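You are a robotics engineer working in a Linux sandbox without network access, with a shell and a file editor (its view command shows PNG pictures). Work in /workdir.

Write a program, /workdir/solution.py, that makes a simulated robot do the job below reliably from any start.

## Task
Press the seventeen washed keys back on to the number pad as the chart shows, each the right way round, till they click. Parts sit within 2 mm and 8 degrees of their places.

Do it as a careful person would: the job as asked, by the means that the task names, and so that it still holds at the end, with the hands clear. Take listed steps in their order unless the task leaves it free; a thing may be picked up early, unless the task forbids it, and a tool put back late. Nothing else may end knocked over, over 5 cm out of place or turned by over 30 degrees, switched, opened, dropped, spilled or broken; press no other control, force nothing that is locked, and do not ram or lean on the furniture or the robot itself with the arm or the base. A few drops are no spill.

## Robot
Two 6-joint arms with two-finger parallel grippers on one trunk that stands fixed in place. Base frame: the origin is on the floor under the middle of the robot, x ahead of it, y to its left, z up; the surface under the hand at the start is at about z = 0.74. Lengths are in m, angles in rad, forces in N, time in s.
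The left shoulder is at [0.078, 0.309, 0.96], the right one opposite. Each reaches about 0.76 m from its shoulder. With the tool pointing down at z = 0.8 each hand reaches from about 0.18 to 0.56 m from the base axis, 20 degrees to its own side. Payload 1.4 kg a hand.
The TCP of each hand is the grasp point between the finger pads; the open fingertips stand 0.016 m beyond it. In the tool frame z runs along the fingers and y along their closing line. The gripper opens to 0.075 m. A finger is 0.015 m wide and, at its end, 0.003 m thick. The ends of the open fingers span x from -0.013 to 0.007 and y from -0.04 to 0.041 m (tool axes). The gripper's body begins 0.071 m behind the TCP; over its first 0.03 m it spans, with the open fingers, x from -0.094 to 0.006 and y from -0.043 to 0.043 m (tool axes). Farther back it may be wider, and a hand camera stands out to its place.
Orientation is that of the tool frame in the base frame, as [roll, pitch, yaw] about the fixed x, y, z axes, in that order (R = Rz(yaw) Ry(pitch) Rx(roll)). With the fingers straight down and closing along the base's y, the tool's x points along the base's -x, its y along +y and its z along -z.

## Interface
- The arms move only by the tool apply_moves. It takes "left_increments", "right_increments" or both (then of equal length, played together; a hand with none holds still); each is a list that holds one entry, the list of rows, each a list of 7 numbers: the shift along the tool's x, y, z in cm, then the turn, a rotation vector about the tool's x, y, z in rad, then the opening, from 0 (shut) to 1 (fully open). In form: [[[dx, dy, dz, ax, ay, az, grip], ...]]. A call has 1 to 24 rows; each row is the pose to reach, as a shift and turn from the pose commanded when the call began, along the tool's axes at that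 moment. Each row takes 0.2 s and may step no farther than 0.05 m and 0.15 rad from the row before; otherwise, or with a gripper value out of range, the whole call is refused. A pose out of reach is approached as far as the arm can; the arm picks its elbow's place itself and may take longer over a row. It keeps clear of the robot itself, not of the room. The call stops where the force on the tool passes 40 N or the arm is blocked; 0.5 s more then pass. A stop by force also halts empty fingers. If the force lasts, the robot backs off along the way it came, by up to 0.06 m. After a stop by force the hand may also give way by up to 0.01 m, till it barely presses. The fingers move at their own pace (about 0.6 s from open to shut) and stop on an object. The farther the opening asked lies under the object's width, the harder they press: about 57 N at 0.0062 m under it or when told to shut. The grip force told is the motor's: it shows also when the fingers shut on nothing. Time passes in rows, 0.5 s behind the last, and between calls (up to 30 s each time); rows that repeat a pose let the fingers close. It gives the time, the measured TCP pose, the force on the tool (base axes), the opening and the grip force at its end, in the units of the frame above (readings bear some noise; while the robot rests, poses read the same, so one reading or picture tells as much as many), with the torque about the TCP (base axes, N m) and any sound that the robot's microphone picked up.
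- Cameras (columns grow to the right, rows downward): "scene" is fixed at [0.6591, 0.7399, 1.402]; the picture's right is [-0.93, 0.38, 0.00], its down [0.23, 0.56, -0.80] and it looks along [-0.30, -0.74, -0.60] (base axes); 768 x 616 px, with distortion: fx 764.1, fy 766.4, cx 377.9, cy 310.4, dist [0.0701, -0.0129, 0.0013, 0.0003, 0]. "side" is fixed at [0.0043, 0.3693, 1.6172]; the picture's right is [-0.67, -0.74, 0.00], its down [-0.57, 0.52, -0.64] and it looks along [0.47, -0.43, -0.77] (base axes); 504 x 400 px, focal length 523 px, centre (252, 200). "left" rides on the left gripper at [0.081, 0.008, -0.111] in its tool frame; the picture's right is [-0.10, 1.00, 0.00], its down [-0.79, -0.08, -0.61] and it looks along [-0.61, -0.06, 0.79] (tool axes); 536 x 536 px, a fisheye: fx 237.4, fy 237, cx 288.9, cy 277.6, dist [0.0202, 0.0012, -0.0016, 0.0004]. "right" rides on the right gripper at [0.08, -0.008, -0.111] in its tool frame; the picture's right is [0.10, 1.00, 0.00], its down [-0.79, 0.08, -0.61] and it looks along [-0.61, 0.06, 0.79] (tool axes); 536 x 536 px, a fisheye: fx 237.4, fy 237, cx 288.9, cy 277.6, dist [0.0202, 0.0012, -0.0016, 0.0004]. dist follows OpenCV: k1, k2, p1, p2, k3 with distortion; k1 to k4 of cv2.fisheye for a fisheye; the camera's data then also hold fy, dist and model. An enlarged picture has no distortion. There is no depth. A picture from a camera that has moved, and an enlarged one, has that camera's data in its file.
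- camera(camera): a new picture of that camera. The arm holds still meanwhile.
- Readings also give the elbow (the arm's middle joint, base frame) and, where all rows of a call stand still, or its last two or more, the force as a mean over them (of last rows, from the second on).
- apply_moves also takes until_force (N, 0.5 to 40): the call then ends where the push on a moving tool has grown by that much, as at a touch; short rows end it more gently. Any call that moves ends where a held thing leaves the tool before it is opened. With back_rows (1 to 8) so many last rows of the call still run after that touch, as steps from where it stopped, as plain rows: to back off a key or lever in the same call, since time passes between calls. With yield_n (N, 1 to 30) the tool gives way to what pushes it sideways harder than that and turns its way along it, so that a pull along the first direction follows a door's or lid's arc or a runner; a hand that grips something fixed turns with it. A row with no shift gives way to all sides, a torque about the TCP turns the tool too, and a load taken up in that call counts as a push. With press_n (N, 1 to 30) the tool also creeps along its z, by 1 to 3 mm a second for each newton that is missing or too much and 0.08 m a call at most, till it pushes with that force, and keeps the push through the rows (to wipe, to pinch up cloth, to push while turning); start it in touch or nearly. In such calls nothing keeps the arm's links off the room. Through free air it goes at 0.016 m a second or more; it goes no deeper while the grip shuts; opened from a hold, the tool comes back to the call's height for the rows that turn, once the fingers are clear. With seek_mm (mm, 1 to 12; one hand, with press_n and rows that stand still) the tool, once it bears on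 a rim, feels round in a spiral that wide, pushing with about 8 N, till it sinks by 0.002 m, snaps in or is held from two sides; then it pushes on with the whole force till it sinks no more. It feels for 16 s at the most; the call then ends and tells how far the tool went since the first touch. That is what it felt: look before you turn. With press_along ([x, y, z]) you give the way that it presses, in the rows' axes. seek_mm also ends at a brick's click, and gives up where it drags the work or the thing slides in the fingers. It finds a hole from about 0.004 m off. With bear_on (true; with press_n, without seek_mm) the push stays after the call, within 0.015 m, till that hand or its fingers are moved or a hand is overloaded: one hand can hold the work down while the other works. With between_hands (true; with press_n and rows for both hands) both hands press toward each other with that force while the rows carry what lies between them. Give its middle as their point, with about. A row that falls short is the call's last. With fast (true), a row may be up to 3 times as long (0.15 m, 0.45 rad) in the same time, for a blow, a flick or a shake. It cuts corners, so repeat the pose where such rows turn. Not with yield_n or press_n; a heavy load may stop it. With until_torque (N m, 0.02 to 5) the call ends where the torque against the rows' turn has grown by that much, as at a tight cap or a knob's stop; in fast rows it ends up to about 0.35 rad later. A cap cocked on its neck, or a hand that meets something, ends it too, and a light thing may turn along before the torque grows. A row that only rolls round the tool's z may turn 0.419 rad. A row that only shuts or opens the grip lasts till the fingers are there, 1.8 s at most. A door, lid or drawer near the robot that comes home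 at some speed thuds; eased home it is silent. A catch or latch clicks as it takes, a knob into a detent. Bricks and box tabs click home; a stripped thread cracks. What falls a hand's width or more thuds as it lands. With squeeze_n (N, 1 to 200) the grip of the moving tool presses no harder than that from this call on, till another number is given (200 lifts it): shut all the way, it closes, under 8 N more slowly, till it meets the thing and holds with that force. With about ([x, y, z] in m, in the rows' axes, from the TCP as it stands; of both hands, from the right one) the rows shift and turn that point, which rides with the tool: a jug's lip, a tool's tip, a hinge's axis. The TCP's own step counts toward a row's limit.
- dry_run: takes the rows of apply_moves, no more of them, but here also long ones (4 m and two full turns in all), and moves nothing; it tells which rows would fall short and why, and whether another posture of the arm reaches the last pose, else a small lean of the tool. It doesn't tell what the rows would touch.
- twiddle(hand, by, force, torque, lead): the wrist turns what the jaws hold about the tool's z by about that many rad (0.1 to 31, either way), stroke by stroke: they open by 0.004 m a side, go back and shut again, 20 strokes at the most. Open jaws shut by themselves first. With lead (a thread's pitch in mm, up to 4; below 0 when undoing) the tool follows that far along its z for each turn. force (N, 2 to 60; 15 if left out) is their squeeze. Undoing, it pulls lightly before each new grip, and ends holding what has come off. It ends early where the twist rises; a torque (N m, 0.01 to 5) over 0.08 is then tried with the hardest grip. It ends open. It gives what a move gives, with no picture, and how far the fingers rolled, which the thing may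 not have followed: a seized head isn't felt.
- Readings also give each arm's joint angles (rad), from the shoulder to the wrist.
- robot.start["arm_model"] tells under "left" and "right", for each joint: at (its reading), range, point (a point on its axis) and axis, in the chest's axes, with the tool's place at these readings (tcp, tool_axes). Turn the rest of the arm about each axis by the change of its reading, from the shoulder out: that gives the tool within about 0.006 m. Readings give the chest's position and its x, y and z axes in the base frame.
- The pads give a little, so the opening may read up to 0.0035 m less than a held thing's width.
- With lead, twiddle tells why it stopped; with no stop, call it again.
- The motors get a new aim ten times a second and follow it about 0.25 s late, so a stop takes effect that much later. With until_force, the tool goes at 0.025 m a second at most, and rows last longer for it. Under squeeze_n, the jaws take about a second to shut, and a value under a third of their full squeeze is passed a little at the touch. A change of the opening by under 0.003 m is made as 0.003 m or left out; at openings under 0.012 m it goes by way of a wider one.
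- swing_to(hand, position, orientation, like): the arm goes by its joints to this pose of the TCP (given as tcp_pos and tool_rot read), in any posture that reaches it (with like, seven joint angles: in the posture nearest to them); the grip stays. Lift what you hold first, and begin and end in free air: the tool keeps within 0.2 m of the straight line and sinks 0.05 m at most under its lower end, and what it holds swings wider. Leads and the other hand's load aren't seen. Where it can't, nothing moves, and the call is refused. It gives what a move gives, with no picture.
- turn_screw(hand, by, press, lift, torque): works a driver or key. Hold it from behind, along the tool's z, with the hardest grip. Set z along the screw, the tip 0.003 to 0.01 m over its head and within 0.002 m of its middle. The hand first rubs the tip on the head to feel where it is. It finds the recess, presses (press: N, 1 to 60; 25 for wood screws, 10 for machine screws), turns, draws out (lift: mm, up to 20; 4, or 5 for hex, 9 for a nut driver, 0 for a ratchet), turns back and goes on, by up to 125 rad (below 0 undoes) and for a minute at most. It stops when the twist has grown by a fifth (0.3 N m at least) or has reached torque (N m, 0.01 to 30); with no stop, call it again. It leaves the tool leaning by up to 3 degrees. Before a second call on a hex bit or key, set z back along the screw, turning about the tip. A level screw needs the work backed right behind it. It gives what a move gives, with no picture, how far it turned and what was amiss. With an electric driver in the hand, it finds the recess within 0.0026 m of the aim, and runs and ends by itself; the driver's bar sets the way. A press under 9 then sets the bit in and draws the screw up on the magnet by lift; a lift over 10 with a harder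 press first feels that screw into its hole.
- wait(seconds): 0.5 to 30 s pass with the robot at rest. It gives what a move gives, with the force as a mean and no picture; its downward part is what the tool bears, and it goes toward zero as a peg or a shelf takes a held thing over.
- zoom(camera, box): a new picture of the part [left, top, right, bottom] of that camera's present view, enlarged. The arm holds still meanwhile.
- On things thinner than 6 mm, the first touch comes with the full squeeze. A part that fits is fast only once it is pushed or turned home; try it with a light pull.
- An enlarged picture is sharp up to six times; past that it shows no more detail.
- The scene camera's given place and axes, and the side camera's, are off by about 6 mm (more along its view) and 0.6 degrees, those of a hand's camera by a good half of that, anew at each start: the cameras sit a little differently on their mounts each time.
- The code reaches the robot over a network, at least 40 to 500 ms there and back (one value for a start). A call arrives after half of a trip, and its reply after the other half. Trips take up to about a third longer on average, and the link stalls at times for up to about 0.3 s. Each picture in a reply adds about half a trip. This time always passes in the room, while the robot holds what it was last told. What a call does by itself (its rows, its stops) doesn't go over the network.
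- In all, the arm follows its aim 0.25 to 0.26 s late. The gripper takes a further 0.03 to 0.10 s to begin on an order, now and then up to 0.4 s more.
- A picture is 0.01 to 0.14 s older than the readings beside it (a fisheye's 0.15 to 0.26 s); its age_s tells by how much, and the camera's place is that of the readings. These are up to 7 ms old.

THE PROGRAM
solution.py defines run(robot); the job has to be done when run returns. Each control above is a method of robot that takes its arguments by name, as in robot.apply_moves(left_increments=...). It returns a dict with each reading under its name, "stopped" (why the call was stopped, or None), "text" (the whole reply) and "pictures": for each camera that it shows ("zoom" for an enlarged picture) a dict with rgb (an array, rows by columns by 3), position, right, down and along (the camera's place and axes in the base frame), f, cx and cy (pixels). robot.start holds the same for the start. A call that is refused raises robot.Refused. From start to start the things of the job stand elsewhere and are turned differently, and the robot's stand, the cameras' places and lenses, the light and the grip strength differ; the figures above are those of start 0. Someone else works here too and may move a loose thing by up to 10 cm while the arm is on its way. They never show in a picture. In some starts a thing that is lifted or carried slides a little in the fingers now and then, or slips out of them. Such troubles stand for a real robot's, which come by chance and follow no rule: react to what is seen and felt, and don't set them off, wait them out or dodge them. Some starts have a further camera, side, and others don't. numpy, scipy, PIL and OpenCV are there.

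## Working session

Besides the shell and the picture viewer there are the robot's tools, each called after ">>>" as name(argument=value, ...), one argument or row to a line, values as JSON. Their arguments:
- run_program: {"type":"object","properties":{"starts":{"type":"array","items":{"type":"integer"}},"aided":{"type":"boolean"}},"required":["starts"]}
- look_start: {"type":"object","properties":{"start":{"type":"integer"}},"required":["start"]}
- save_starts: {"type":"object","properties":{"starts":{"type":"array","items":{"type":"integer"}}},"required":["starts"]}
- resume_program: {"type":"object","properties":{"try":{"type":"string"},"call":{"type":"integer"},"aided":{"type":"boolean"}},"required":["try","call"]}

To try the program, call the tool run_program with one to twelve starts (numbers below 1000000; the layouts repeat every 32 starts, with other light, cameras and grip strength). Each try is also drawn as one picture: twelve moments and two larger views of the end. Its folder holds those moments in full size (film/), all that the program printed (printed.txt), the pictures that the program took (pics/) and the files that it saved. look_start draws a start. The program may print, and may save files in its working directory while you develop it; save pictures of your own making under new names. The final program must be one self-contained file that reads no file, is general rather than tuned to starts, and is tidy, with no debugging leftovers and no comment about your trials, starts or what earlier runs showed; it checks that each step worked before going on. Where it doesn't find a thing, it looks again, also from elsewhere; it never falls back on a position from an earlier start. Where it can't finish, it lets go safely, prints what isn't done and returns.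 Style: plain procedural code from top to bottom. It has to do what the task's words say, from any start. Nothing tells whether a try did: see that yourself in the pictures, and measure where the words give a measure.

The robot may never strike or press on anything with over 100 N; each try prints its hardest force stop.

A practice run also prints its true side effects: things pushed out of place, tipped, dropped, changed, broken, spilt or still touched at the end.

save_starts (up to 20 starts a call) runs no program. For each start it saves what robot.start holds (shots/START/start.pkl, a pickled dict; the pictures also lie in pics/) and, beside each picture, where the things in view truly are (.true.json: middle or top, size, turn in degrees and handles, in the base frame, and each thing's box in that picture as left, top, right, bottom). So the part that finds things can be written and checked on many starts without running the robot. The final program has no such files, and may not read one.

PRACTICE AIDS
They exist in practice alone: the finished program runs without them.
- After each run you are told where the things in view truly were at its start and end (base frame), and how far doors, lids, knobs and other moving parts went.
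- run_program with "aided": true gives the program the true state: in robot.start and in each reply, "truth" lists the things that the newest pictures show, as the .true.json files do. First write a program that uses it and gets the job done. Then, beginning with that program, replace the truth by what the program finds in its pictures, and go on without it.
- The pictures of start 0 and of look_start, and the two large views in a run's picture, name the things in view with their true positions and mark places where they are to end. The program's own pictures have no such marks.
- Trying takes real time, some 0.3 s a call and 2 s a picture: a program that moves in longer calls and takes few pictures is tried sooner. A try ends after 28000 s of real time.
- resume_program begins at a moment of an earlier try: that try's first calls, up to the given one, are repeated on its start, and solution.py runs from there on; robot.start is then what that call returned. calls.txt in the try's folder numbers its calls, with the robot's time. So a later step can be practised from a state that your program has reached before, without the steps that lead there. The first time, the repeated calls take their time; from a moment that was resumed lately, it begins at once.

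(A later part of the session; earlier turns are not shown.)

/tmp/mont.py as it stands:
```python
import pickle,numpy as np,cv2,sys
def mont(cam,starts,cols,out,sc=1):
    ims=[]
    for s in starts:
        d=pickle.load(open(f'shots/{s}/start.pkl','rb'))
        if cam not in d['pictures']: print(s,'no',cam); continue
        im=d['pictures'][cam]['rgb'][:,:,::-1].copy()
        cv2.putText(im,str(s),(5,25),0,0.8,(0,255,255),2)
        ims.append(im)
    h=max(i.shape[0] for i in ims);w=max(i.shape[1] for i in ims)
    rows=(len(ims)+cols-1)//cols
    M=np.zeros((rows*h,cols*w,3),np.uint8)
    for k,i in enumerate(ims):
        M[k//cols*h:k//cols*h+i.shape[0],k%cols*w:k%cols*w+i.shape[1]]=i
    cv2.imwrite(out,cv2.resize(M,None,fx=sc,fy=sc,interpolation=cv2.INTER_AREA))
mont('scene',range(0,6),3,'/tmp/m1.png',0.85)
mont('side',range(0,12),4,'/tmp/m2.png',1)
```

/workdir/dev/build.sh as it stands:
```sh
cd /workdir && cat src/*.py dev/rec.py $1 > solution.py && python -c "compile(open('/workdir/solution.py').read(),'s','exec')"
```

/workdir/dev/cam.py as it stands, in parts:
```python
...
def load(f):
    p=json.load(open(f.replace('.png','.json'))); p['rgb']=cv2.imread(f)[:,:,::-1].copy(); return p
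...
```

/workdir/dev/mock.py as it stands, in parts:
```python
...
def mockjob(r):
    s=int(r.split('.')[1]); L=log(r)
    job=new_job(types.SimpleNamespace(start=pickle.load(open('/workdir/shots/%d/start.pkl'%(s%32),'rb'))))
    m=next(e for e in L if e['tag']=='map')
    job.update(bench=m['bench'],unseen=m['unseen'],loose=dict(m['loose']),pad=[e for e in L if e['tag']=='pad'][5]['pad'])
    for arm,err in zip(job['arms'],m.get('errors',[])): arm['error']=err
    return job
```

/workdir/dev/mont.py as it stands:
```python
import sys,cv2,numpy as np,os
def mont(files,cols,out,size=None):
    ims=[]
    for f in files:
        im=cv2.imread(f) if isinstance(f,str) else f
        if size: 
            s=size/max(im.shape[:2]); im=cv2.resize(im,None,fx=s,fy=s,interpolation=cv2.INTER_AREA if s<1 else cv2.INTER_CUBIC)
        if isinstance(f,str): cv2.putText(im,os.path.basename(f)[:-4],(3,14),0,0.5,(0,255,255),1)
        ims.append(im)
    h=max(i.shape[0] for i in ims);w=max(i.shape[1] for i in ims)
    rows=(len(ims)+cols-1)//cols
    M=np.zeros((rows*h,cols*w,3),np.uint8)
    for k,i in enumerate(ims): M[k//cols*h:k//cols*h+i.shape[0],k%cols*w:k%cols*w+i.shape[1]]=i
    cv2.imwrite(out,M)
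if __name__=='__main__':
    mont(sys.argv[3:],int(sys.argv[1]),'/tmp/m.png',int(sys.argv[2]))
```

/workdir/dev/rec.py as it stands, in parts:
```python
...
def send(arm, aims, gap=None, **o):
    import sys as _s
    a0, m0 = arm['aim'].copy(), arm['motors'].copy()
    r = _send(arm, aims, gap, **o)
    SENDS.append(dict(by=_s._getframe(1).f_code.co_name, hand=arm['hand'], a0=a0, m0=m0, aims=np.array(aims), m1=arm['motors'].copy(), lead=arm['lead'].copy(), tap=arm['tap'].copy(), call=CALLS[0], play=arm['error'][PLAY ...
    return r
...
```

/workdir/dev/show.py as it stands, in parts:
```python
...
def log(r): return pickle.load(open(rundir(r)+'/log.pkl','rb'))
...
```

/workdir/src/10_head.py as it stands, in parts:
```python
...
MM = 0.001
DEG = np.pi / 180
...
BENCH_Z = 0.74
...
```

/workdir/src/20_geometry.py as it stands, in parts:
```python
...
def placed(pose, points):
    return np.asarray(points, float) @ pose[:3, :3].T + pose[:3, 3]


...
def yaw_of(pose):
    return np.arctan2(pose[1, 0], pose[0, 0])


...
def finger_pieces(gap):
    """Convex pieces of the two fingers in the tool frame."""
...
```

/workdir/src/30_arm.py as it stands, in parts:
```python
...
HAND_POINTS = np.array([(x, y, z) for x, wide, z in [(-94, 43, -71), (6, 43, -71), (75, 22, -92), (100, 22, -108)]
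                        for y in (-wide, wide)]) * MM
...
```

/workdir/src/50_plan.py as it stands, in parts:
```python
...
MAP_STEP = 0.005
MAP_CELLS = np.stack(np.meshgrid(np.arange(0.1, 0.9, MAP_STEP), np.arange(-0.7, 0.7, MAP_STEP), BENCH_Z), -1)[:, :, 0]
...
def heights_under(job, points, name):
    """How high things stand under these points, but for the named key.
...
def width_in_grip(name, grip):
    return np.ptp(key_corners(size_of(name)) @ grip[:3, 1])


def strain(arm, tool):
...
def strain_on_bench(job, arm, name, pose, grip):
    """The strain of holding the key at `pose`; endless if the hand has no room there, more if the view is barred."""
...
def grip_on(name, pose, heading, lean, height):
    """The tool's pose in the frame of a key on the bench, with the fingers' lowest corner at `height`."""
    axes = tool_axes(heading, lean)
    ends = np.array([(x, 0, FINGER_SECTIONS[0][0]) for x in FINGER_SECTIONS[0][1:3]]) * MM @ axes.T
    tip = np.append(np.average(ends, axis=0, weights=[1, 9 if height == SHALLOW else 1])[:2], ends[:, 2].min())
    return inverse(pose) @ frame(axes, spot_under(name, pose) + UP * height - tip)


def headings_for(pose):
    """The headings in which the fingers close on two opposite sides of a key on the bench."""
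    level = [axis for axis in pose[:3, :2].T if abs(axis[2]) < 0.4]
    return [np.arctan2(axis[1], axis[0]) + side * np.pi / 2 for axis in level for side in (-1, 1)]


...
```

```bash
cd /workdir && cat src/50_plan.py src/60_search.py
```

```text
# ---------------------------------------------------------------- choosing grips and ways

CRUISE_Z = BENCH_Z + 0.085
# Height of the fingertips over the bench: in a grip that fits between the keys on the pad, and in a firm one.
SHALLOW, DEEP = 9.9 * MM, 3.5 * MM
SEATING_LEANS = np.array([15, 20, 25, 30, 35, 40, 43]) * DEG
ALL_LEANS = np.array([-32, -15, 5, 20, 32, 42, 48]) * DEG
# The greatest strain at which a key is taken straight to its seat.
EASY = 3.2
MAP_STEP = 0.005
MAP_CELLS = np.stack(np.meshgrid(np.arange(0.1, 0.9, MAP_STEP), np.arange(-0.7, 0.7, MAP_STEP), BENCH_Z), -1)[:, :, 0]


def over_pad(job, points, margin):
    return np.all(np.abs(placed(inverse(job["pad"]), points)[..., :2]) < PAD_BOX[:2] + margin, axis=-1)


def on_map(image, points):
    return sample(image, (points - MAP_CELLS[0, 0])[:, :2] / MAP_STEP)


def heights_under(job, points, name):
    """How high things stand under these points, but for the named key.

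    Where no bare bench has been seen, something is taken to rise steeply, except on the robot's own side.
    """
    heights = 1.5 * on_map(job["unseen"], points) * (points[:, 0] > 0.3)
    heights[over_pad(job, points, 25 * MM)] = 5 * MM
    heights[over_pad(job, points, 3 * MM)] = PAD_BOX[2]
    for other, pose in job["loose"].items():
        if other != name:
            outline = cv2.convexHull(body_of(other, pose)[:, :2].astype(np.float32))
            for index in np.flatnonzero(np.linalg.norm(points - middle_of(pose), axis=1) < 0.03):
                if cv2.pointPolygonTest(outline, points[index, :2].tolist(), True) > -3 * MM:
                    heights[index] = max(heights[index], 17 * MM)
    return BENCH_Z + heights


def width_in_grip(name, grip):
    return np.ptp(key_corners(size_of(name)) @ grip[:3, 1])


def strain(arm, tool):
    """How awkward this pose of the tool is; an arm near full stretch, or folded tight, is unsteady."""
    angles = joints_for(arm, tool, margin=0.1)
    if angles is None:
        return np.inf
    lean = np.arcsin(-tool[2, 0])
    return 12 * max(1.35 - angles[2], angles[2] - 2.15, 0) ** 2 + 10 * (lean - 20 * DEG) ** 2


def strain_on_bench(job, arm, name, pose, grip):
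    """The strain of holding the key at `pose`; endless if the hand has no room there, more if the view is barred."""
    tool = pose @ grip
    low, high = np.array(finger_pieces(width_in_grip(name, grip) + 10 * MM))[::2].reshape(2, 2, 4, 3).swapaxes(0, 1)
    fingers = np.linspace(low, high, 5).reshape(-1, 3)
    hand = placed(tool, np.vstack([fingers, HAND_POINTS]))
    if np.any(heights_under(job, hand, name) > np.maximum(hand[:, 2], BENCH_Z + 6 * MM)):
        return np.inf
    sight = np.linspace(middle_of(pose), placed(tool, arm["mount"][:3, 3]), 20)
    barred = np.max(heights_under(job, sight, name) - sight[:, 2])
    return strain(arm, tool) + max(barred, 0) / (3 * MM)


def grip_on(name, pose, heading, lean, height):
    """The tool's pose in the frame of a key on the bench, with the fingers' lowest corner at `height`."""
    axes = tool_axes(heading, lean)
    ends = np.array([(x, 0, FINGER_SECTIONS[0][0]) for x in FINGER_SECTIONS[0][1:3]]) * MM @ axes.T
    tip = np.append(np.average(ends, axis=0, weights=[1, 9 if height == SHALLOW else 1])[:2], ends[:, 2].min())
    return inverse(pose) @ frame(axes, spot_under(name, pose) + UP * height - tip)


def headings_for(pose):
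    """The headings in which the fingers close on two opposite sides of a key on the bench."""
    level = [axis for axis in pose[:3, :2].T if abs(axis[2]) < 0.4]
    return [np.arctan2(axis[1], axis[0]) + side * np.pi / 2 for axis in level for side in (-1, 1)]


def seating_plan(job, name, pose):
    """The easiest way to take the key from `pose` straight to its seat: strain, arm and grip."""
    plans = []
    for arm, lean in itertools.product(job["arms"], SEATING_LEANS if stands(pose) else []):
        grip = grip_on(name, pose, yaw_of(pose) + np.pi / 2, lean, SHALLOW)
        known = (name, arm["hand"], lean)
        if known not in job["seat strain"]:
            job["seat strain"][known] = strain(arm, seat_of(job, name) @ grip)
        plans.append((job["seat strain"][known], arm, grip))
    least = min((plan[0] for plan in plans), default=np.inf)
    plans = [(2 * (cost - least) + strain_on_bench(job, arm, name, pose, grip), arm, grip)
             for cost, arm, grip in plans if cost < least + 1]
    return min(plans, key=lambda plan: plan[0], default=(np.inf, None, None))


def free_spots(job, name, middles):
    """Bare places to set a key down, a few near each of these points."""
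    cells = MAP_CELLS[::4, ::4].reshape(-1, 3)
    bare = on_map(cv2.dilate(job["unseen"], np.ones((15, 15))), cells) == 0
    bare &= ~over_pad(job, cells, 35 * MM)
    for other, pose in job["loose"].items():
        bare &= (np.linalg.norm(cells - pose[:3, 3], axis=1) > 0.055) | (other == name)
    cells = cells[bare]
    nearest = [np.linalg.norm(cells[:, :2] - middle, axis=1).argsort() for middle in middles]
    return [cell for order in nearest for cell in cells[order[:12:4]]]


def firm_grips(job, name, pose):
    """All ways to take a firm hold of a key on the bench: strain, arm and grip."""
    takes = []
    for arm, heading, askew, lean in itertools.product(job["arms"], headings_for(pose), (0, 1, -1, 2, -2), ALL_LEANS):
        grip = grip_on(name, pose, heading + askew * 11 * DEG, lean, DEEP)
        takes.append((strain_on_bench(job, arm, name, pose, grip) + askew ** 2, arm, grip))
    return sorted((take for take in takes if take[0] < np.inf), key=lambda take: take[0])


def relay_plan(job, name, takes):
    """A way to set a standing key down where it is easy to seat from: arm, grip and the key's new pose, or None."""
    best, plan = np.inf, None
    spots = free_spots(job, name, [(0.38, y) for y in (0, 0.1, -0.1, 0.22, -0.22)])
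    for turn in np.array([0, 30, -30, 60, -60, 90, -90, 130, -130]) * DEG:
        for spot in spots:
            goal = frame(rotation(UP * (yaw_of(job["pad"]) + turn)), spot)
            onward = seating_plan(job, name, goal)[0]
            onward = 2 * onward if onward < EASY else 40 + 20 * abs(turn) + 50 * abs(spot[1])
            for cost, arm, grip in takes:
                if onward + cost < best:
                    total = onward + cost + strain_on_bench(job, arm, name, goal, grip)
                    if total < best:
                        best, plan = total, (arm, grip, goal)
        if best < 20 and turn <= 0:
            break
    dbg("  relay cost %.1f" % best)
    return plan


def work_left(arm, pose):
    """A measure of what it will take to stand a key up that is let go at `pose`."""
    if stands(pose):
        return 10 * tilt_of(pose)
    outward = rotation(UP * bearing(arm, pose[:3, 3]))[:, 0]
    return 70 + 30 * pose[:3, 2] @ outward + 60 * abs(tilt_of(pose) - FALLEN_TILTS[0, 0])


def righting_plan(job, name, takes):
    """A way to turn a fallen key up, or on toward that, by the hand's lean: arm, grip and new pose, or None."""
    plans = []
    for arm in job["arms"]:
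        middles = [arm["foot"][:2] + [x, y] for x, y in [(0.25, 0), (0.2, 0.15), (0.2, -0.15), (0.38, 0)]]
        for spot, swing, lean in itertools.product(free_spots(job, name, middles), (0, 0.8, -0.8, 1.6, -1.6), ALL_LEANS):
            axes = tool_axes(bearing(arm, spot) + swing, lean)
            for cost, _, grip in (take for take in takes if take[1] is arm):
                goal = resting(size_of(name), axes @ grip[:3, :3].T, spot)
                plans.append((cost + work_left(arm, goal) + abs(swing), arm, grip, goal))
    for _, arm, grip, goal in sorted(plans, key=lambda plan: plan[0]):
        if strain_on_bench(job, arm, name, goal, grip) < 12:
            return arm, grip, goal
    return None


def travel(job, arm, goal, gap=None):
    """Bring the tool to `goal` over the top of the pad and the keys, and round what stands behind the pad."""
    for other in job["arms"]:
        if other is not arm and not other["parked"]:
            park(job, other)
    arm["parked"] = False
    return cruise(job, arm, goal, gap)


def cruise(job, arm, goal, gap):
    start, end = tool_now(arm), joints_near(arm, goal)
    if np.linalg.norm(twist_between(start, goal) * [1, 1, 0, 0.1, 0.1, 0.1]) < 0.015:
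        return go(arm, goal, gap=gap)
    out, back = (shifted(pose, UP * max(CRUISE_Z - pose[2, 3], 0)) for pose in (start, goal))
    farthest = job["pad"][0, 3] + 0.07
    near_out, near_back = (shifted(pose, [min(farthest - pose[0, 3], 0), 0, 0]) for pose in (out, back))
    halfway = frame(true_tool(arm, (joints_now(arm) + end) / 2)[0][:3, :3], (near_out + near_back)[:3, 3] / 2)
    way = [start, out, near_out] + [halfway] * int(abs(end - joints_now(arm))[5] > 1.5) + [near_back, back, goal]
    return go(arm, *(pose for last, pose in zip(way, way[1:]) if not np.allclose(last, pose)), gap=gap)


def park(job, arm):
    aside = np.array([0.25, np.sign(arm["foot"][1]) * 0.13, 0])
    arm["parked"] = cruise(job, arm, frame(tool_axes(0, 0), [*(arm["foot"] + aside)[:2], BENCH_Z + 0.22]), None)


def view_from(job, arm, point, distance, radius, swing=0.0, least_lean=15):
    """Move the camera to face `point` clear of the fingers and take a picture of it, or None if it cannot."""
    heading = bearing(arm, point) + swing
    for lean in np.arange(least_lean, 46, 10) * DEG:
        axes = tool_axes(heading, lean)
        sight = rotation([0, -5 * DEG, 0]) @ (UP * distance)
        tool = frame(axes, point - axes @ (arm["mount"][:3, 3] + sight))
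        safe = tool[0, 3] < job["pad"][0, 3] + 0.12 and tool[2, 3] > CRUISE_Z
        if safe and joints_for(arm, tool, margin=0.2) is not None and travel(job, arm, tool, FULL_GAP):
            return look(arm, point, radius)
    return None


def nearer_arm(job, point):
    return min(job["arms"], key=lambda arm: np.linalg.norm(arm["foot"] - point))

# ---------------------------------------------------------------- finding the pad and the keys

def search_points(near, offset=0.0):
    """Points that cover the bench within the arms' reach, the nearest first."""
    points = np.array([(x, y + offset, BENCH_Z) for x in (0.31, 0.48, 0.65) for y in np.arange(-0.5, 0.51, 0.2)])
    return points[np.linalg.norm(points - near, axis=1).argsort()]


def find_pad(job):
    """Look for the bare stems. Returns the arm that saw them."""
    ahead = job["pad"][:3, 3]
    for point in [ahead, *search_points(ahead)]:
        arm = nearer_arm(job, point)
        view = view_from(job, arm, point, 0.33, 0.14)
        spots = [] if view is None else stem_spots(view)[0]
        if len(spots) >= 4:
            view = view_from(job, arm, point_under(view, np.median(spots, axis=0), BENCH_Z + STEM_Z), 0.22, 0.09)
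            pad = None if view is None else read_pad(view)
            if pad is not None:
                job["pad"] = pad
                return arm
    return None


def calibrate(job, arm):
    """Learn the arm's errors from several views of the pad. Tells whether it could."""
    middle = job["pad"][:3, 3] + UP * STEM_Z
    good = 0
    for distance, swing in [(0.26, 0), (0.18, 0.6), (0.18, -0.6), (0.22, 0), (0.3, 0.3), (0.3, -0.3)]:
        view = view_from(job, arm, middle, distance, 0.07 if good else 0.11, swing)
        seen = 0 if view is None else fit_arm_to_pad(job, arm, view, 0.03 if good else 0.07).sum()
        dbg("  cal", arm["hand"], NPIC[0], seen, arm["error"][OFFSET] / MM, arm["error"][BASE] / MM)
        good += seen >= 12
        if good == 3:
            return True
    return False


def centre_world(job, arm):
    """Move the pad's place by what the first sight of it was off, so that the arm's base is where it is told to be."""
    level = arm["error"][BASE] * [1, 1, 0, 0, 0, 1]
    foot = frame(origin=arm["foot"])
    job["pad"] = foot @ inverse(nudged(foot, level)) @ job["pad"]
    arm["error"][BASE] -= level


def find_fingertips(job, arm):
    """Learn how the camera sits on the hand, with the bench as the fingers' background."""
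    views = []
    for heading in np.array([0, 20, -20, 35, -35]) * DEG:
        axes = tool_axes(heading, 0)
        if travel(job, arm, frame(axes, [*(arm["foot"] - 0.27 * axes[:, 0])[:2], CRUISE_Z]), FULL_GAP):
            views.append(look_at_fingers(arm))
            if len(views) > 1 and sight_fingertips(arm, views):
                dbg("  mount", arm["hand"], NPIC[0], arm["error"][MOUNT] / MM)
                return True
    return False


def map_bench(job, view, things):
    """Note where the view shows bare bench, and how far each other place lies from any such."""
    bench = ((things == 0) & (view["space"] > 2)).astype(np.uint8)
    job["bench"] |= sample(bench, pixels_of(view, MAP_CELLS))
    roomy = cv2.morphologyEx(job["bench"], cv2.MORPH_OPEN, np.ones((2, 2)))
    without_keys = cv2.morphologyEx(roomy, cv2.MORPH_CLOSE, np.ones((9, 9)))
    job["unseen"] = cv2.distanceTransform(1 - without_keys, cv2.DIST_L2, 3) * MAP_STEP


def survey(job, point, swing, fallen):
    """Look at the bench round `point` and read every key there that is not known yet, or may be the `fallen` one."""
    arm = nearer_arm(job, point)
    view = view_from(job, arm, point, 0.31, 0.135, swing)
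    if view is None:
        return
    things = not_bench(view)
    map_bench(job, view, things)
    holder = placed(job["pad"], np.array(list(itertools.product([-1, 1], [-1, 1], [0, 0.5]))) * PAD_BOX)
    spots, areas = spots_in(view, things > hide(view, [holder])["hidden"], BENCH_Z + KEY_HEIGHT / 2)
    keep("survey", view, spots=spots, areas=areas)
    for centre in point_under(view, spots[(areas > 150) & (areas < 1600)], BENCH_Z + KEY_HEIGHT / 2):
        if all(np.linalg.norm(middle_of(pose) - centre) > 14 * MM for pose in job["loose"].values()):
            close_up = look(arm, centre, 0.03)
            name, pose = read_key(close_up, centre) or (fallen, None)
            if pose is None and fallen and fallen not in job["loose"]:
                pose = read_fallen_key(close_up, centre, size_of(fallen))
            if pose is not None and not (name in job["seated"] and over_pad(job, pose[:3, 3], 0.03)):
                note_key(job, name, pose)


def note_key(job, name, pose):
    """Remember a key on the bench. One that looks the same after a turn is read as facing the robot."""
    if stands(pose):
        step = SAME_AFTER.get(name, 4) * np.pi / 2
        facing = job["yaw"].get(name, np.arctan2(-pose[0, 3], pose[1, 3]))
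        job["yaw"][name] = yaw_of(pose) + step * round((facing - yaw_of(pose)) / step)
        pose = frame(rotation(UP * job["yaw"][name]), pose[:3, 3])
    job["loose"][name] = pose
    job["last seen"][name] = pose[:3, 3]
    job["seated"].discard(name)
    job["clicked"].discard(name)


def search(job, names, near):
    """Survey the bench, outward from `near` and then from other sides, until these keys are found."""
    views = [(near * [1, 1, 0] + UP * BENCH_Z, 0.0)]
    for offset, swing in [(0.0, 0.0), (0.07, 0.5), (-0.07, -0.5)]:
        views += [(point, swing) for point in search_points(near, offset)]
    for point, swing in views:
        missing = [name for name in names if name not in job["loose"]]
        if not missing:
            break
        survey(job, point, swing, missing[0] if len(missing) == 1 else None)
```

```bash
cd /workdir && cat src/70_handle.py; cat dev/mock.py; cat /tmp/d.py; cat dev/ed.py; ls runs | tail -30
```

```text
# ---------------------------------------------------------------- handling keys

SQUEEZE = 10
STEPS_PER_KEY = 16
FINE = np.array([1.0, 1.0, 0.35]) * MM
COARSE = np.array([2.0, 2.0, 1.0]) * MM
# A key whose legend is seen farther than this from its place is not home.
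PROUD = 0.5 * MM


def keys_in_front(job, view, name, pose):
    """Bodies of the other keys that are nearer to the camera than this one."""
    poses = {other: seat_of(job, other) for other in job["seated"]} | job["loose"]
    eye = view["camera"][:3, 3]
    return [body_of(other, place) for other, place in poses.items()
            if other != name and np.linalg.norm(place[:3, 3] - eye) < np.linalg.norm(pose[:3, 3] - eye) - 5 * MM]


def poses_around(view, pose, reach):
    """`pose`, shifted across the line of sight in steps out to `reach`."""
    steps = np.linspace(-reach, reach, 2 * round(reach / (2 * MM)) + 1)
    return [shifted(pose, view["camera"][:3, :2] @ shift) for shift in itertools.product(steps, steps)]


def see_loose_key(job, arm, name, reach):
    """Bring the pose of a key on the bench up to date from a new picture. Tells whether it was seen."""
    pose = job["loose"][name]
    view = look(arm, middle_of(pose), 0.022 + reach)
    view = hide(view, keys_in_front(job, view, name, pose))
    found = track_key(view, name, [pose], STANDING, reach) if stands(pose) else None
    if found is None:
        found = track_key(view, name, poses_around(view, pose, reach), STANDING, 2 * MM)
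    if found is not None:
        note_key(job, name, sight_bench(arm, name, found))
    dbg("   see", name, NPIC[0], np.round(DUMP[-1]["quality"], 2).tolist(), found is None or (tw(twist_between(pose, found)), "z %.1f" % (spot_under(name, found)[2] / MM)))
    return found is not None


def holds(arm):
    return arm["gap"] > 9 * MM


def held_pose(arm):
    return tool_now(arm) @ arm["held"]


def see_held_key(job, arm, name, view, spread=HELD):
    """Bring the key's pose in the hand up to date. Tells whether it was seen there."""
    pose, pinch = held_pose(arm), tool_now(arm) @ frame(origin=PINCH)
    view = hide(view, keys_in_front(job, view, name, pose))
    found = track_key(view, name, [pose], spread, 3 * MM)
    if found is None or np.abs(twist_between(pose, found) / spread).max() > 4:
        swung = [pinch @ frame(rotation([0, turn * DEG, 0])) @ inverse(pinch) @ pose for turn in range(-36, 37, 12)]
        found = track_key(view, name, [near for guess in swung for near in poses_around(view, guess, 2 * MM)], SLID, 4 * MM)
        dbg("   (wide)")
    if found is not None:
        arm["held"] = inverse(tool_now(arm)) @ found
    dbg("   held", NPIC[0], np.round(DUMP[-1]["quality"], 2).tolist(), found is None or tw(twist_between(np.eye(4), inverse(pose) @ found)), arm["gap"], placed(inverse(arm["held"]), PINCH) / MM)
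    return found is not None


def fit_to_seat(arm, grip):
    """Whether the key sits in the hand nearly as `grip` meant it to, so that it can be pressed without tipping."""
    actual = inverse(arm["held"])
    miss = placed(actual, PINCH) - placed(grip, PINCH)
    turn = np.linalg.norm(twist_between(grip, actual)[3:])
    return np.linalg.norm(miss[:2]) < 2.5 * MM and -0.7 * MM < miss[2] < 1.9 * MM and turn < 7 * DEG


def pick(job, arm, name, grip, tolerance):
    """Take the key with this grip and lift it. Tells whether it is in the hand.

    `tolerance` is how far the fingers may be off: along the key, across it and in height.
    """
    if not travel(job, arm, shifted(job["loose"][name] @ grip, UP * 0.028), width_in_grip(name, grip) + 10 * MM):
        return False
    if not see_loose_key(job, arm, name, 18 * MM):
        del job["loose"][name]
        return False
    tool = job["loose"][name] @ grip
    if not go(arm, shifted(tool, UP * 0.016), shifted(tool, UP * 1 * MM), stride=0.005):
        lift(arm, 0.02)
        return False
    gauge = np.array([np.cross(tool[:3, 1], UP), tool[:3, 1], UP]) / tolerance[:, None]
    for _ in range(5):
        seen = see_loose_key(job, arm, name, 4 * MM)
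        if trim(arm, PINCH, placed(job["loose"][name] @ grip, PINCH), gauge) or not seen:
            break
    arm["held"] = inverse(tool_now(arm)) @ job["loose"].pop(name)
    arm["held"][1, 3] = 0
    set_gap(arm, 0, squeeze_n=SQUEEZE)
    lift(arm, 0.024)
    return holds(arm)


def inspect_grip(job, arm, name):
    return see_held_key(job, arm, name, look(arm, middle_of(held_pose(arm)), 0.027), SLID)


def put_down(job, arm, name, goal):
    """Set the held key down on the bench at `goal` and lift the hand off it."""
    tool = goal @ inverse(arm["held"])
    arrived = any(holds(arm) and travel(job, arm, shifted(tool, UP * 0.015)) for _ in range(3))
    if arrived and go(arm, shifted(tool, UP * 0.005), stride=0.004):
        lower(arm, arm["held"][:3, 3], goal[2, 3] + 1 * MM)
    job["last seen"][name] = held_pose(arm)[:3, 3]
    if holds(arm) and tilt_of(goal) < 5 * DEG:
        job["yaw"][name] = yaw_of(goal)
        note_key(job, name, held_pose(arm))
    send(arm, [joints_now(arm) + lead_for(arm, 0)] * 3, arm["gap"] + 10 * MM)
    lift(arm, 0.02)


def sight_seat(job, arm, name, reach, in_hand=()):
    """Look at the pad round this key's seat. Returns the view, or None if the pad can't be made out in it."""
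    seat = seat_of(job, name)
    inward = (job["pad"][:3, 3] - seat[:3, 3]) * [0.3, 0.3, 0]
    view = look(arm, (placed(tool_now(arm), PINCH) + seat[:3, 3]) / 2 + inward, 0.042)
    return view if sight_pad(job, arm, hide(view, in_hand), reach) else None


def see_key_over_pad(job, arm, name, reach=6 * MM):
    """Look at the held key and the pad together. Returns the key's place from its seat, or None if it can't tell."""
    job["last seen"][name] = held_pose(arm)[:3, 3]
    view = sight_seat(job, arm, name, reach, [body_of(name, held_pose(arm))]) if holds(arm) else None
    if view is None or not see_held_key(job, arm, name, view):
        return None
    dbg("   over", NPIC[0], tw(twist_between(np.eye(4), inverse(seat_of(job, name)) @ held_pose(arm))))
    return placed(inverse(seat_of(job, name)), held_pose(arm)[:3, 3])


def crowded_sides(job, name):
    """The directions, along the pad's axes, in which seated keys border on this key's seat."""
    sides = set()
    for other in job["seated"]:
        apart = np.array([CHART[other][1] - CHART[name][1], CHART[name][0] - CHART[other][0]])
        between = np.abs(apart) - np.add(size_of(name), size_of(other)) / 2
        if between.max() == 0 and between.min() < 0:
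            sides.add((*np.sign(apart) * (between == 0), 0))
    return sides


def find_stem(job, arm, name, grip):
    """Bring the held key down until the stem is in its socket. Tells whether it is."""
    approach = UP * 6.5 * MM - 1.7 * MM * np.sum(list(crowded_sides(job, name)), axis=0)
    for offset in np.array([0, 0, 1, -1]) * MM:
        if not fit_to_seat(arm, grip):
            return False
        go(arm, seat_of(job, name) @ frame(origin=approach) @ inverse(arm["held"]), stride=0.003)
        for _ in range(4):
            if see_key_over_pad(job, arm, name) is None or not fit_to_seat(arm, grip):
                return False
            target = placed(seat_of(job, name, STEM_TOP), [0, offset, -0.7 * MM])
            if line_up(arm, arm["held"][:3, 3], target, 0.45 * MM):
                break
        lower(arm, arm["held"][:3, 3], seat_of(job, name)[2, 3] + 1 * MM)
        miss = see_key_over_pad(job, arm, name)
        if clicked(arm) or miss is not None and miss[2] < 2.2 * MM and np.linalg.norm(miss[:2]) < 2 * MM:
            return True
        lift(arm, 0.01)
    return False


def let_go_on_pad(arm):
    """Open the fingers just clear of the seated key, so that they don't press on its neighbours, and lift."""
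    width = arm["gap"]
    for more in (3.2 * MM, 4 * MM):
        set_gap(arm, width + more)
        if arm["gap"] > width + 1.5 * MM:
            break
    z0 = tool_now(arm)[2, 3]  # dbg
    lift(arm, 0.016)
    dbg("   open", width, arm["gap"], "rose %.1f" % ((tool_now(arm)[2, 3] - z0) / MM))


def legend_offset(job, view, name):
    """How far from its place the legend of a seated key is seen; endless if it isn't."""
    score, point, pixel = legend_mark(view, name, seat_of(job, name), 3 * MM)
    point = placed(seat_of(job, name), point)
    return np.linalg.norm(pixel - pixels_of(view, point)) / pixels_per_metre(view, point) if score > 0.7 else np.inf


def check_pad(job, arm):
    """Look at the whole pad. A key that stands proud no longer counts as clicked, one off its stem not as seated."""
    offsets = {}
    for swing in (0, 0.5, -0.5):
        view = view_from(job, arm, placed(job["pad"], UP * STEM_TOP), 0.2, 0.068, swing, least_lean=35)
        if view is not None and sight_pad(job, arm, view, 12 * MM) >= 8:
            offsets = {name: min(legend_offset(job, view, name), offsets.get(name, np.inf)) for name in job["seated"]}
            dbg("   check", NPIC[0], {name: round(float(offset / MM), 2) for name, offset in offsets.items() if offset > 0.2 * MM})
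            if all(offset < PROUD for offset in offsets.values()):
                break
    job["clicked"] -= {name for name, offset in offsets.items() if offset >= PROUD}
    job["seated"] -= {name for name, offset in offsets.items() if offset > 2.5 * MM}


def press_home(job, name):
    """Press a key that is on its stem with the shut fingertips."""
    seat, top = seat_of(job, name), UP * (KEY_HEIGHT + 1 * MM)
    tools = [seat @ frame(axes, top - axes @ PINCH) for axes in (tool_axes(np.pi / 2, lean) for lean in SEATING_LEANS)]
    arm, tool = min(itertools.product(job["arms"], tools), key=lambda choice: strain(*choice))
    if travel(job, arm, shifted(tool, UP * 0.016), 0) and sight_seat(job, arm, name, 10 * MM):
        go(arm, shifted(tool, UP * 5 * MM), stride=0.003)
        line_up(arm, PINCH, placed(seat_of(job, name), top), 0.8 * MM)
        arm["heard"] = ""
        lower(arm, PINCH, placed(seat, top)[2])
        bear_down(arm, PINCH, (16, 24, 32))
        lift(arm, 0.016)
        job["clicked"].add(name)
    check_pad(job, arm)


def seat_key(job, arm, name, grip):
    """Carry the held key to its stem and press it home. Tells whether it was left there."""
    arm["heard"] = ""
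    arrived = travel(job, arm, shifted(seat_of(job, name) @ inverse(arm["held"]), UP * 0.022))
    job["last seen"][name] = held_pose(arm)[:3, 3]
    if not arrived or see_key_over_pad(job, arm, name, 12 * MM) is None or not find_stem(job, arm, name, grip):
        return False
    hemmed_in = crowded_sides(job, name) >= {(-1, 0, 0), (1, 0, 0)}
    if not hemmed_in:
        bear_down(arm, arm["held"][:3, 3], (15, 19))
    let_go_on_pad(arm)
    job["seated"].add(name)
    if clicked(arm):
        job["clicked"].add(name)
    return True


def set_aside(job, arm, name, grip):
    """Put a key that can't be seated from this grip back on the bench."""
    if over_pad(job, tool_now(arm)[:3, 3], 0.02):
        lift(arm, 0.02)
    if holds(arm):
        inspect_grip(job, arm, name)
        for held in (arm["held"], inverse(grip)):
            plan = relay_plan(job, name, [(0, arm, inverse(held))])
            if plan:
                arm["held"] = held
                put_down(job, arm, name, plan[2])
                return


def advance_key(job, name):
    """Do the next step for one key: find it, stand it up, move it to a better place, seat it or press it home.

    Tells whether there was a step to try.
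    """
    if name in job["seated"]:
        dbg("PRESS", name)
        press_home(job, name)
        return True
    if name not in job["loose"]:
        search(job, [name], job["last seen"].get(name, job["pad"][:3, 3]))
    if name not in job["loose"]:
        return False
    pose = job["loose"][name]
    cost, arm, grip = seating_plan(job, name, pose)
    dbg("KEY", name, "cost %.1f" % cost, arm and (arm["hand"], round(np.arcsin(-grip[2, 0]) / DEG)), "t", job["arms"][0]["robot"].last["t"], "call", CALLS[0], middle_of(pose) / MM, "%.0f %.0f" % (yaw_of(pose) / DEG, tilt_of(pose) / DEG))
    if cost < EASY:
        if pick(job, arm, name, grip, FINE):
            fit = inspect_grip(job, arm, name) and fit_to_seat(arm, grip)
            if not (fit and seat_key(job, arm, name, grip)):
                dbg("  SET ASIDE", name, arm["gap"])
                set_aside(job, arm, name, grip)
            if fit:
                check_pad(job, arm)
        return True
    plan = (relay_plan if stands(pose) else righting_plan)(job, name, firm_grips(job, name, pose))
    if plan:
        arm, grip, goal = plan
        dbg("  relay", arm["hand"], round(np.arcsin(-(pose @ grip)[2, 0]) / DEG), goal[:3, 3] / MM, "%.0f %.0f" % (yaw_of(goal) / DEG, tilt_of(goal) / DEG))
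        if pick(job, arm, name, grip, COARSE):
            inspect_grip(job, arm, name)
            put_down(job, arm, name, goal)
    return plan is not None


def new_job(robot):
    return {
        "arms": [new_arm(robot, hand) for hand in ("right", "left")], "pad": frame(origin=[0.5, 0, BENCH_Z]),
        "bench": np.zeros(MAP_CELLS.shape[:2], np.uint8), "loose": {}, "last seen": {}, "yaw": {}, "seated": set(),
        "clicked": set(), "seat strain": {},
    }


def get_bearings(job):
    """Find the pad and calibrate both arms on it. Tells whether that worked."""
    first = find_pad(job)
    if first is None or not calibrate(job, first):
        return False
    centre_world(job, first)
    second = next(arm for arm in job["arms"] if arm is not first)
    return find_fingertips(job, first) and calibrate(job, second) and find_fingertips(job, second)


def run(robot):
    job = new_job(robot)
    if get_bearings(job):
        dbg("PAD", job["pad"][:3, 3] / MM, yaw_of(job["pad"]) / DEG)
        search(job, CHART, job["pad"][:3, 3])
        keep("map", None, bench=job["bench"].copy(), unseen=job["unseen"], loose=dict(job["loose"]), pad=job["pad"], errors=[arm["error"] for arm in job["arms"]])
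        steps_left = dict.fromkeys(CHART, STEPS_PER_KEY)
        while name := next((name for name in CHART if name not in job["clicked"] and steps_left[name] > 0), None):
            steps_left[name] -= 1 if advance_key(job, name) else STEPS_PER_KEY // 2
    for arm in job["arms"]:
        park(job, arm)
    left = [name for name in CHART if name not in job["clicked"]]
    print("Not done: these keys are not home: " + ", ".join(left) if left else "All seventeen keys are home.")
import sys,time,types; sys.path.insert(0,'/workdir/dev')
from show import *
import show
NAMES="Num / x - 7 8 9 + 4 5 6 1 2 3 Enter 0".split()
def mockjob(r):
    s=int(r.split('.')[1]); L=log(r)
    job=new_job(types.SimpleNamespace(start=pickle.load(open('/workdir/shots/%d/start.pkl'%(s%32),'rb'))))
    m=next(e for e in L if e['tag']=='map')
    job.update(bench=m['bench'],unseen=m['unseen'],loose=dict(m['loose']),pad=[e for e in L if e['tag']=='pad'][5]['pad'])
    for arm,err in zip(job['arms'],m.get('errors',[])): arm['error']=err
    return job
import sys; sys.path.insert(0,'/workdir/dev')
from mock import *
show.dbg=lambda *a:None
for r in sys.argv[1:]:
    job=mockjob(r); t=time.time(); out=[]
    for n,p in list(job['loose'].items()): note_key(job,n,p)
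    for n in CHART:
        p=job['loose'][n]; c=seating_plan(job,n,p)[0]
        if c>=EASY:
            tk=firm_grips(job,n,p); pl=relay_plan(job,n,tk)
            if pl:
                arm,g,goal=pl; tool=p@g
                out.append('%s:%s lean%d elbow%.2f n%d ->%s %.0f'%(n,arm['hand'][0],np.arcsin(-tool[2,0])/DEG+.5,joints_near(arm,tool)[2],len(tk),(goal[:2,3]/MM).round(),yaw_of(goal)/DEG))
            else: out.append(n+': NONE')
        del job['loose'][n]
    print(r,'%.0fs'%(time.time()-t),' | '.join(out))
def sub(p,old,new):
    p='/workdir/src/'+p; s=open(p).read(); assert s.count(old)==1,(p,old,s.count(old)); open(p,'w').write(s.replace(old,new))
def between(p,a,b,new):
    p='/workdir/src/'+p; s=open(p).read(); i=s.index(a); j=s.index(b,i) if b else len(s); open(p,'w').write(s[:i]+new+s[j:])
008_start0
009_start0
010_start0
011_start0
012_start0
013_start0
014_start0
015_start0
016_start0
017_start0
018_start0
019_start0
020_start0
021_start1
021_start2
021_start3
021_start4
022_start10
022_start11
022_start12
022_start13
022_start14
022_start15
022_start16
022_start5
022_start6
022_start7
022_start8
022_start9
023_start44
```

```bash
cd /workdir && python - <<'E'
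s=open('dev/rec.py').read()
s=s.replace("t=r['t'], force=r[arm['hand'] + '_wrist_force']))","t=arm['robot'].last['t'], force=arm['robot'].last[arm['hand'] + '_wrist_force'], whole=r))")
s=s.replace("1300","2200")
open('dev/rec.py','w').write(s)
E
sh dev/build.sh; cat dev/show.py; cat > /tmp/e.py <<'E'
import sys; sys.path.insert(0,'/workdir/dev')
from mock import *
show.dbg=lambda *a:None
for r,n in (('22.9','9'),('22.12','3')):
    job=mockjob(r)
    p=job['loose'][n]
    print(r,n,p[:3,3],yaw_of(p)/DEG,'pad',job['pad'][:3,3], 'errs', len(next(e for e in log(r) if e['tag']=='map').get('errors',[])))
    for arm in job['arms']:
        for h in headings_for(p):
            for ask in (0,1,-1,2,-2):
                row=[]
                for lean in ALL_LEANS:
                    g=grip_on(n,p,h+ask*11*DEG,lean,DEEP)
                    a=strain(arm,p@g); b=strain_on_bench(job,arm,n,p,g)
                    row.append('%5.1f/%5.1f'%(a,b))
                if any(not x.startswith('  inf') for x in row): print(arm['hand'],'%.0f'%((h/DEG+ask*11+180)%360-180),' '.join(row))
E
python /tmp/e.py
```

```text
import sys,glob,pickle,json; sys.path.insert(0,'/workdir/dev')
from mont import mont
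exec(''.join(open(f).read() for f in sorted(glob.glob('/workdir/src/*.py'))))
np.set_printoptions(precision=1, suppress=True, linewidth=200)
def dbg(*a): print(*a)
def keep(*a,**k): pass
NPIC=[0]
def tw(t): return np.r_[t[:3] / MM, t[3:] / DEG]
def rundir(r): r=str(r).split('.'); return glob.glob('/workdir/runs/%03d_start%s'%(int(r[0]),r[1] if r[1:] else '*'))[0]
def picfile(r,n): return sorted((f for f in glob.glob(rundir(r)+'/pics/*.png') if '/000_' not in f[-16:]),key=lambda f:int(f.split('/')[-1].split('_')[0]))[n-1]
def log(r): return pickle.load(open(rundir(r)+'/log.pkl','rb'))
def getview(r,e):
    v=dict(e['view']); v['rgb']=cv2.GaussianBlur(cv2.imread(picfile(r,v['n']))[:,:,::-1].astype(np.float32),(0,0),0.7)
    v['hidden']=np.unpackbits(v['hidden']).reshape(v['rgb'].shape[:2]); v['camera']=v['camera'].copy(); v['space']=clear_space(v['hidden']); return v
def draw(r,n,L):
    im=cv2.imread(picfile(r,n)); im=(255*(im/max(im.max(),1))**0.75).astype(np.uint8)
    for e in L:
        if e['view'] is not None and e['view']['n']==n and e.get('pose') is not None:
            h=cv2.convexHull((pixels_of(e['view'],placed(e['pose'],key_corners(e.get('size') or size_of(e['name']))))*16).astype(np.int32)); cv2.polylines(im,[h],True,(255,0,255),1,cv2.LINE_AA,4)
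        if e['tag']=='pad' and e['view']['n']==n:
            for p in e['pixels']: cv2.circle(im,tuple(int(x) for x in p),5,(0,255,255),1)
    cv2.putText(im,str(n),(5,28),0,1,(0,255,255),2); return im
if __name__=='__main__':
    r=sys.argv[1]
    try: L=log(r)
    except Exception: L=[]
    mont([draw(r,int(n),L) for n in sys.argv[4:]],int(sys.argv[2]),'/tmp/m.png',int(sys.argv[3]))
22.9 9 [ 0.7 -0.3  0.7] -38.16585185069577 pad [ 0.5 -0.1  0.7] errs 0
right 52   inf/  inf   inf/  inf   inf/  inf   inf/  inf   inf/  inf   inf/  inf   8.4/  inf
right 41   inf/  inf   inf/  inf   inf/  inf   inf/  inf   inf/  inf   6.2/  inf   4.1/  inf
right 30   inf/  inf   inf/  inf   inf/  inf   inf/  inf   inf/  inf   3.6/  inf   2.9/  inf
right -38   inf/  inf   inf/  inf   inf/  inf   inf/  inf   inf/  inf   inf/  inf   5.7/  inf
right -27   inf/  inf   inf/  inf   inf/  inf   inf/  inf   inf/  inf   4.7/  inf   3.4/  inf
right -16   inf/  inf   inf/  inf   inf/  inf   inf/  inf   inf/  inf   3.1/  inf   2.7/  inf
22.12 3 [0.7 0.  0.7] -70.58274408307425 pad [0.6 0.1 0.7] errs 0
left 8   inf/  inf   inf/  inf   inf/  inf   inf/  inf   inf/  inf   inf/  inf  10.4/  inf
left -3   inf/  inf   inf/  inf   inf/  inf   inf/  inf   inf/  inf   inf/  inf   6.0/  inf
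left -49   inf/  inf   inf/  inf   inf/  inf   inf/  inf   inf/  inf   inf/  inf   7.5/  inf
```

```bash
cd /workdir && cat > /tmp/e.py <<'E'
import sys; sys.path.insert(0,'/workdir/dev')
from mock import *
show.dbg=lambda *a:None
ims=[]
for r,n,hand,hd in (('22.9','9',0,-16),('22.12','3',1,-3),('22.12','3',1,-49)):
    job=mockjob(r)
    p=job['loose'][n]; arm=job['arms'][hand]
    g=grip_on(n,p,hd*DEG,48*DEG,DEEP); tool=p@g
    low, high = np.array(finger_pieces(width_in_grip(n, g) + 10 * MM))[::2].reshape(2, 2, 4, 3).swapaxes(0, 1)
    fingers = np.linspace(low, high, 5).reshape(-1, 3)
    h = placed(tool, np.vstack([fingers, HAND_POINTS]))
    hu=heights_under(job,h,n)
    bad=hu>np.maximum(h[:,2],BENCH_Z+6*MM)
    print(r,p[:3,3]/MM,job['pad'][:3,3]/MM); print(np.c_[np.flatnonzero(bad),h[bad]/MM,hu[bad]/MM])
    im=cv2.cvtColor(np.clip(job['unseen']*4000+ (job['bench']==0)*60,0,255).astype(np.uint8),cv2.COLOR_GRAY2BGR); im=cv2.resize(im,None,fx=4,fy=4,interpolation=0)
    for q,b in zip(h,bad): cv2.circle(im,tuple((((q-MAP_CELLS[0,0])[:2]/MAP_STEP+.5)*4).astype(int).tolist()),2,(0,0,255) if b else (0,255,0),-1)
    ims.append(im)
cv2.imwrite('/tmp/m.png',np.hstack(ims)[150:950])
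E
python /tmp/e.py; ls shots/12/pics; python -c "
import json
for s in (9,12):
  for t in json.load(open('/workdir/shots/%d/pics/000_scene.true.json'%s))[:30]: 
    if 'key' not in str(t)[:40]: print(s,t)
"
```

```text
22.9 [ 690.3 -251.5  740.1] [490.7 -71.3 740. ]
[[   0.   689.  -268.3  751.1  751.9]
 [   1.   688.5 -270.2  751.1  754.5]
 [   2.   682.6 -266.4  743.6  749.2]
 [   3.   682.  -268.3  743.6  751.9]
 [  11.   677.2 -268.   747.7  751.4]]
22.12 [676.7  42.1 741.5] [551.2  74.7 740. ]
[[ 44.  546.   26.9 766.  780. ]
 [ 45.  548.3  70.9 766.  780. ]
 [ 46.  517.4  28.4 758.1 780. ]
 [ 47.  519.7  72.3 758.1 780. ]]
22.12 [676.7  42.1 741.5] [551.2  74.7 740. ]
[[ 44.  575.  125.6 766.  780. ]]
000_left.json
000_left.png
000_left.true.json
000_right.json
000_right.png
000_right.true.json
000_scene.json
000_scene.png
000_scene.true.json
000_side.json
000_side.png
000_side.true.jsonTraceback (most recent call last):
  File "<string>", line 4, in <module>
    for t in json.load(open('/workdir/shots/%d/pics/000_scene.true.json'%s))[:30]:
             ~~~~~~~~~~~~~~~~~~~~~~~~~~~~~~~~~~~~~~~~~~~~~~~~~~~~~~~~~~~~~~~^^^^^
KeyError: slice(None, 30, None)
```

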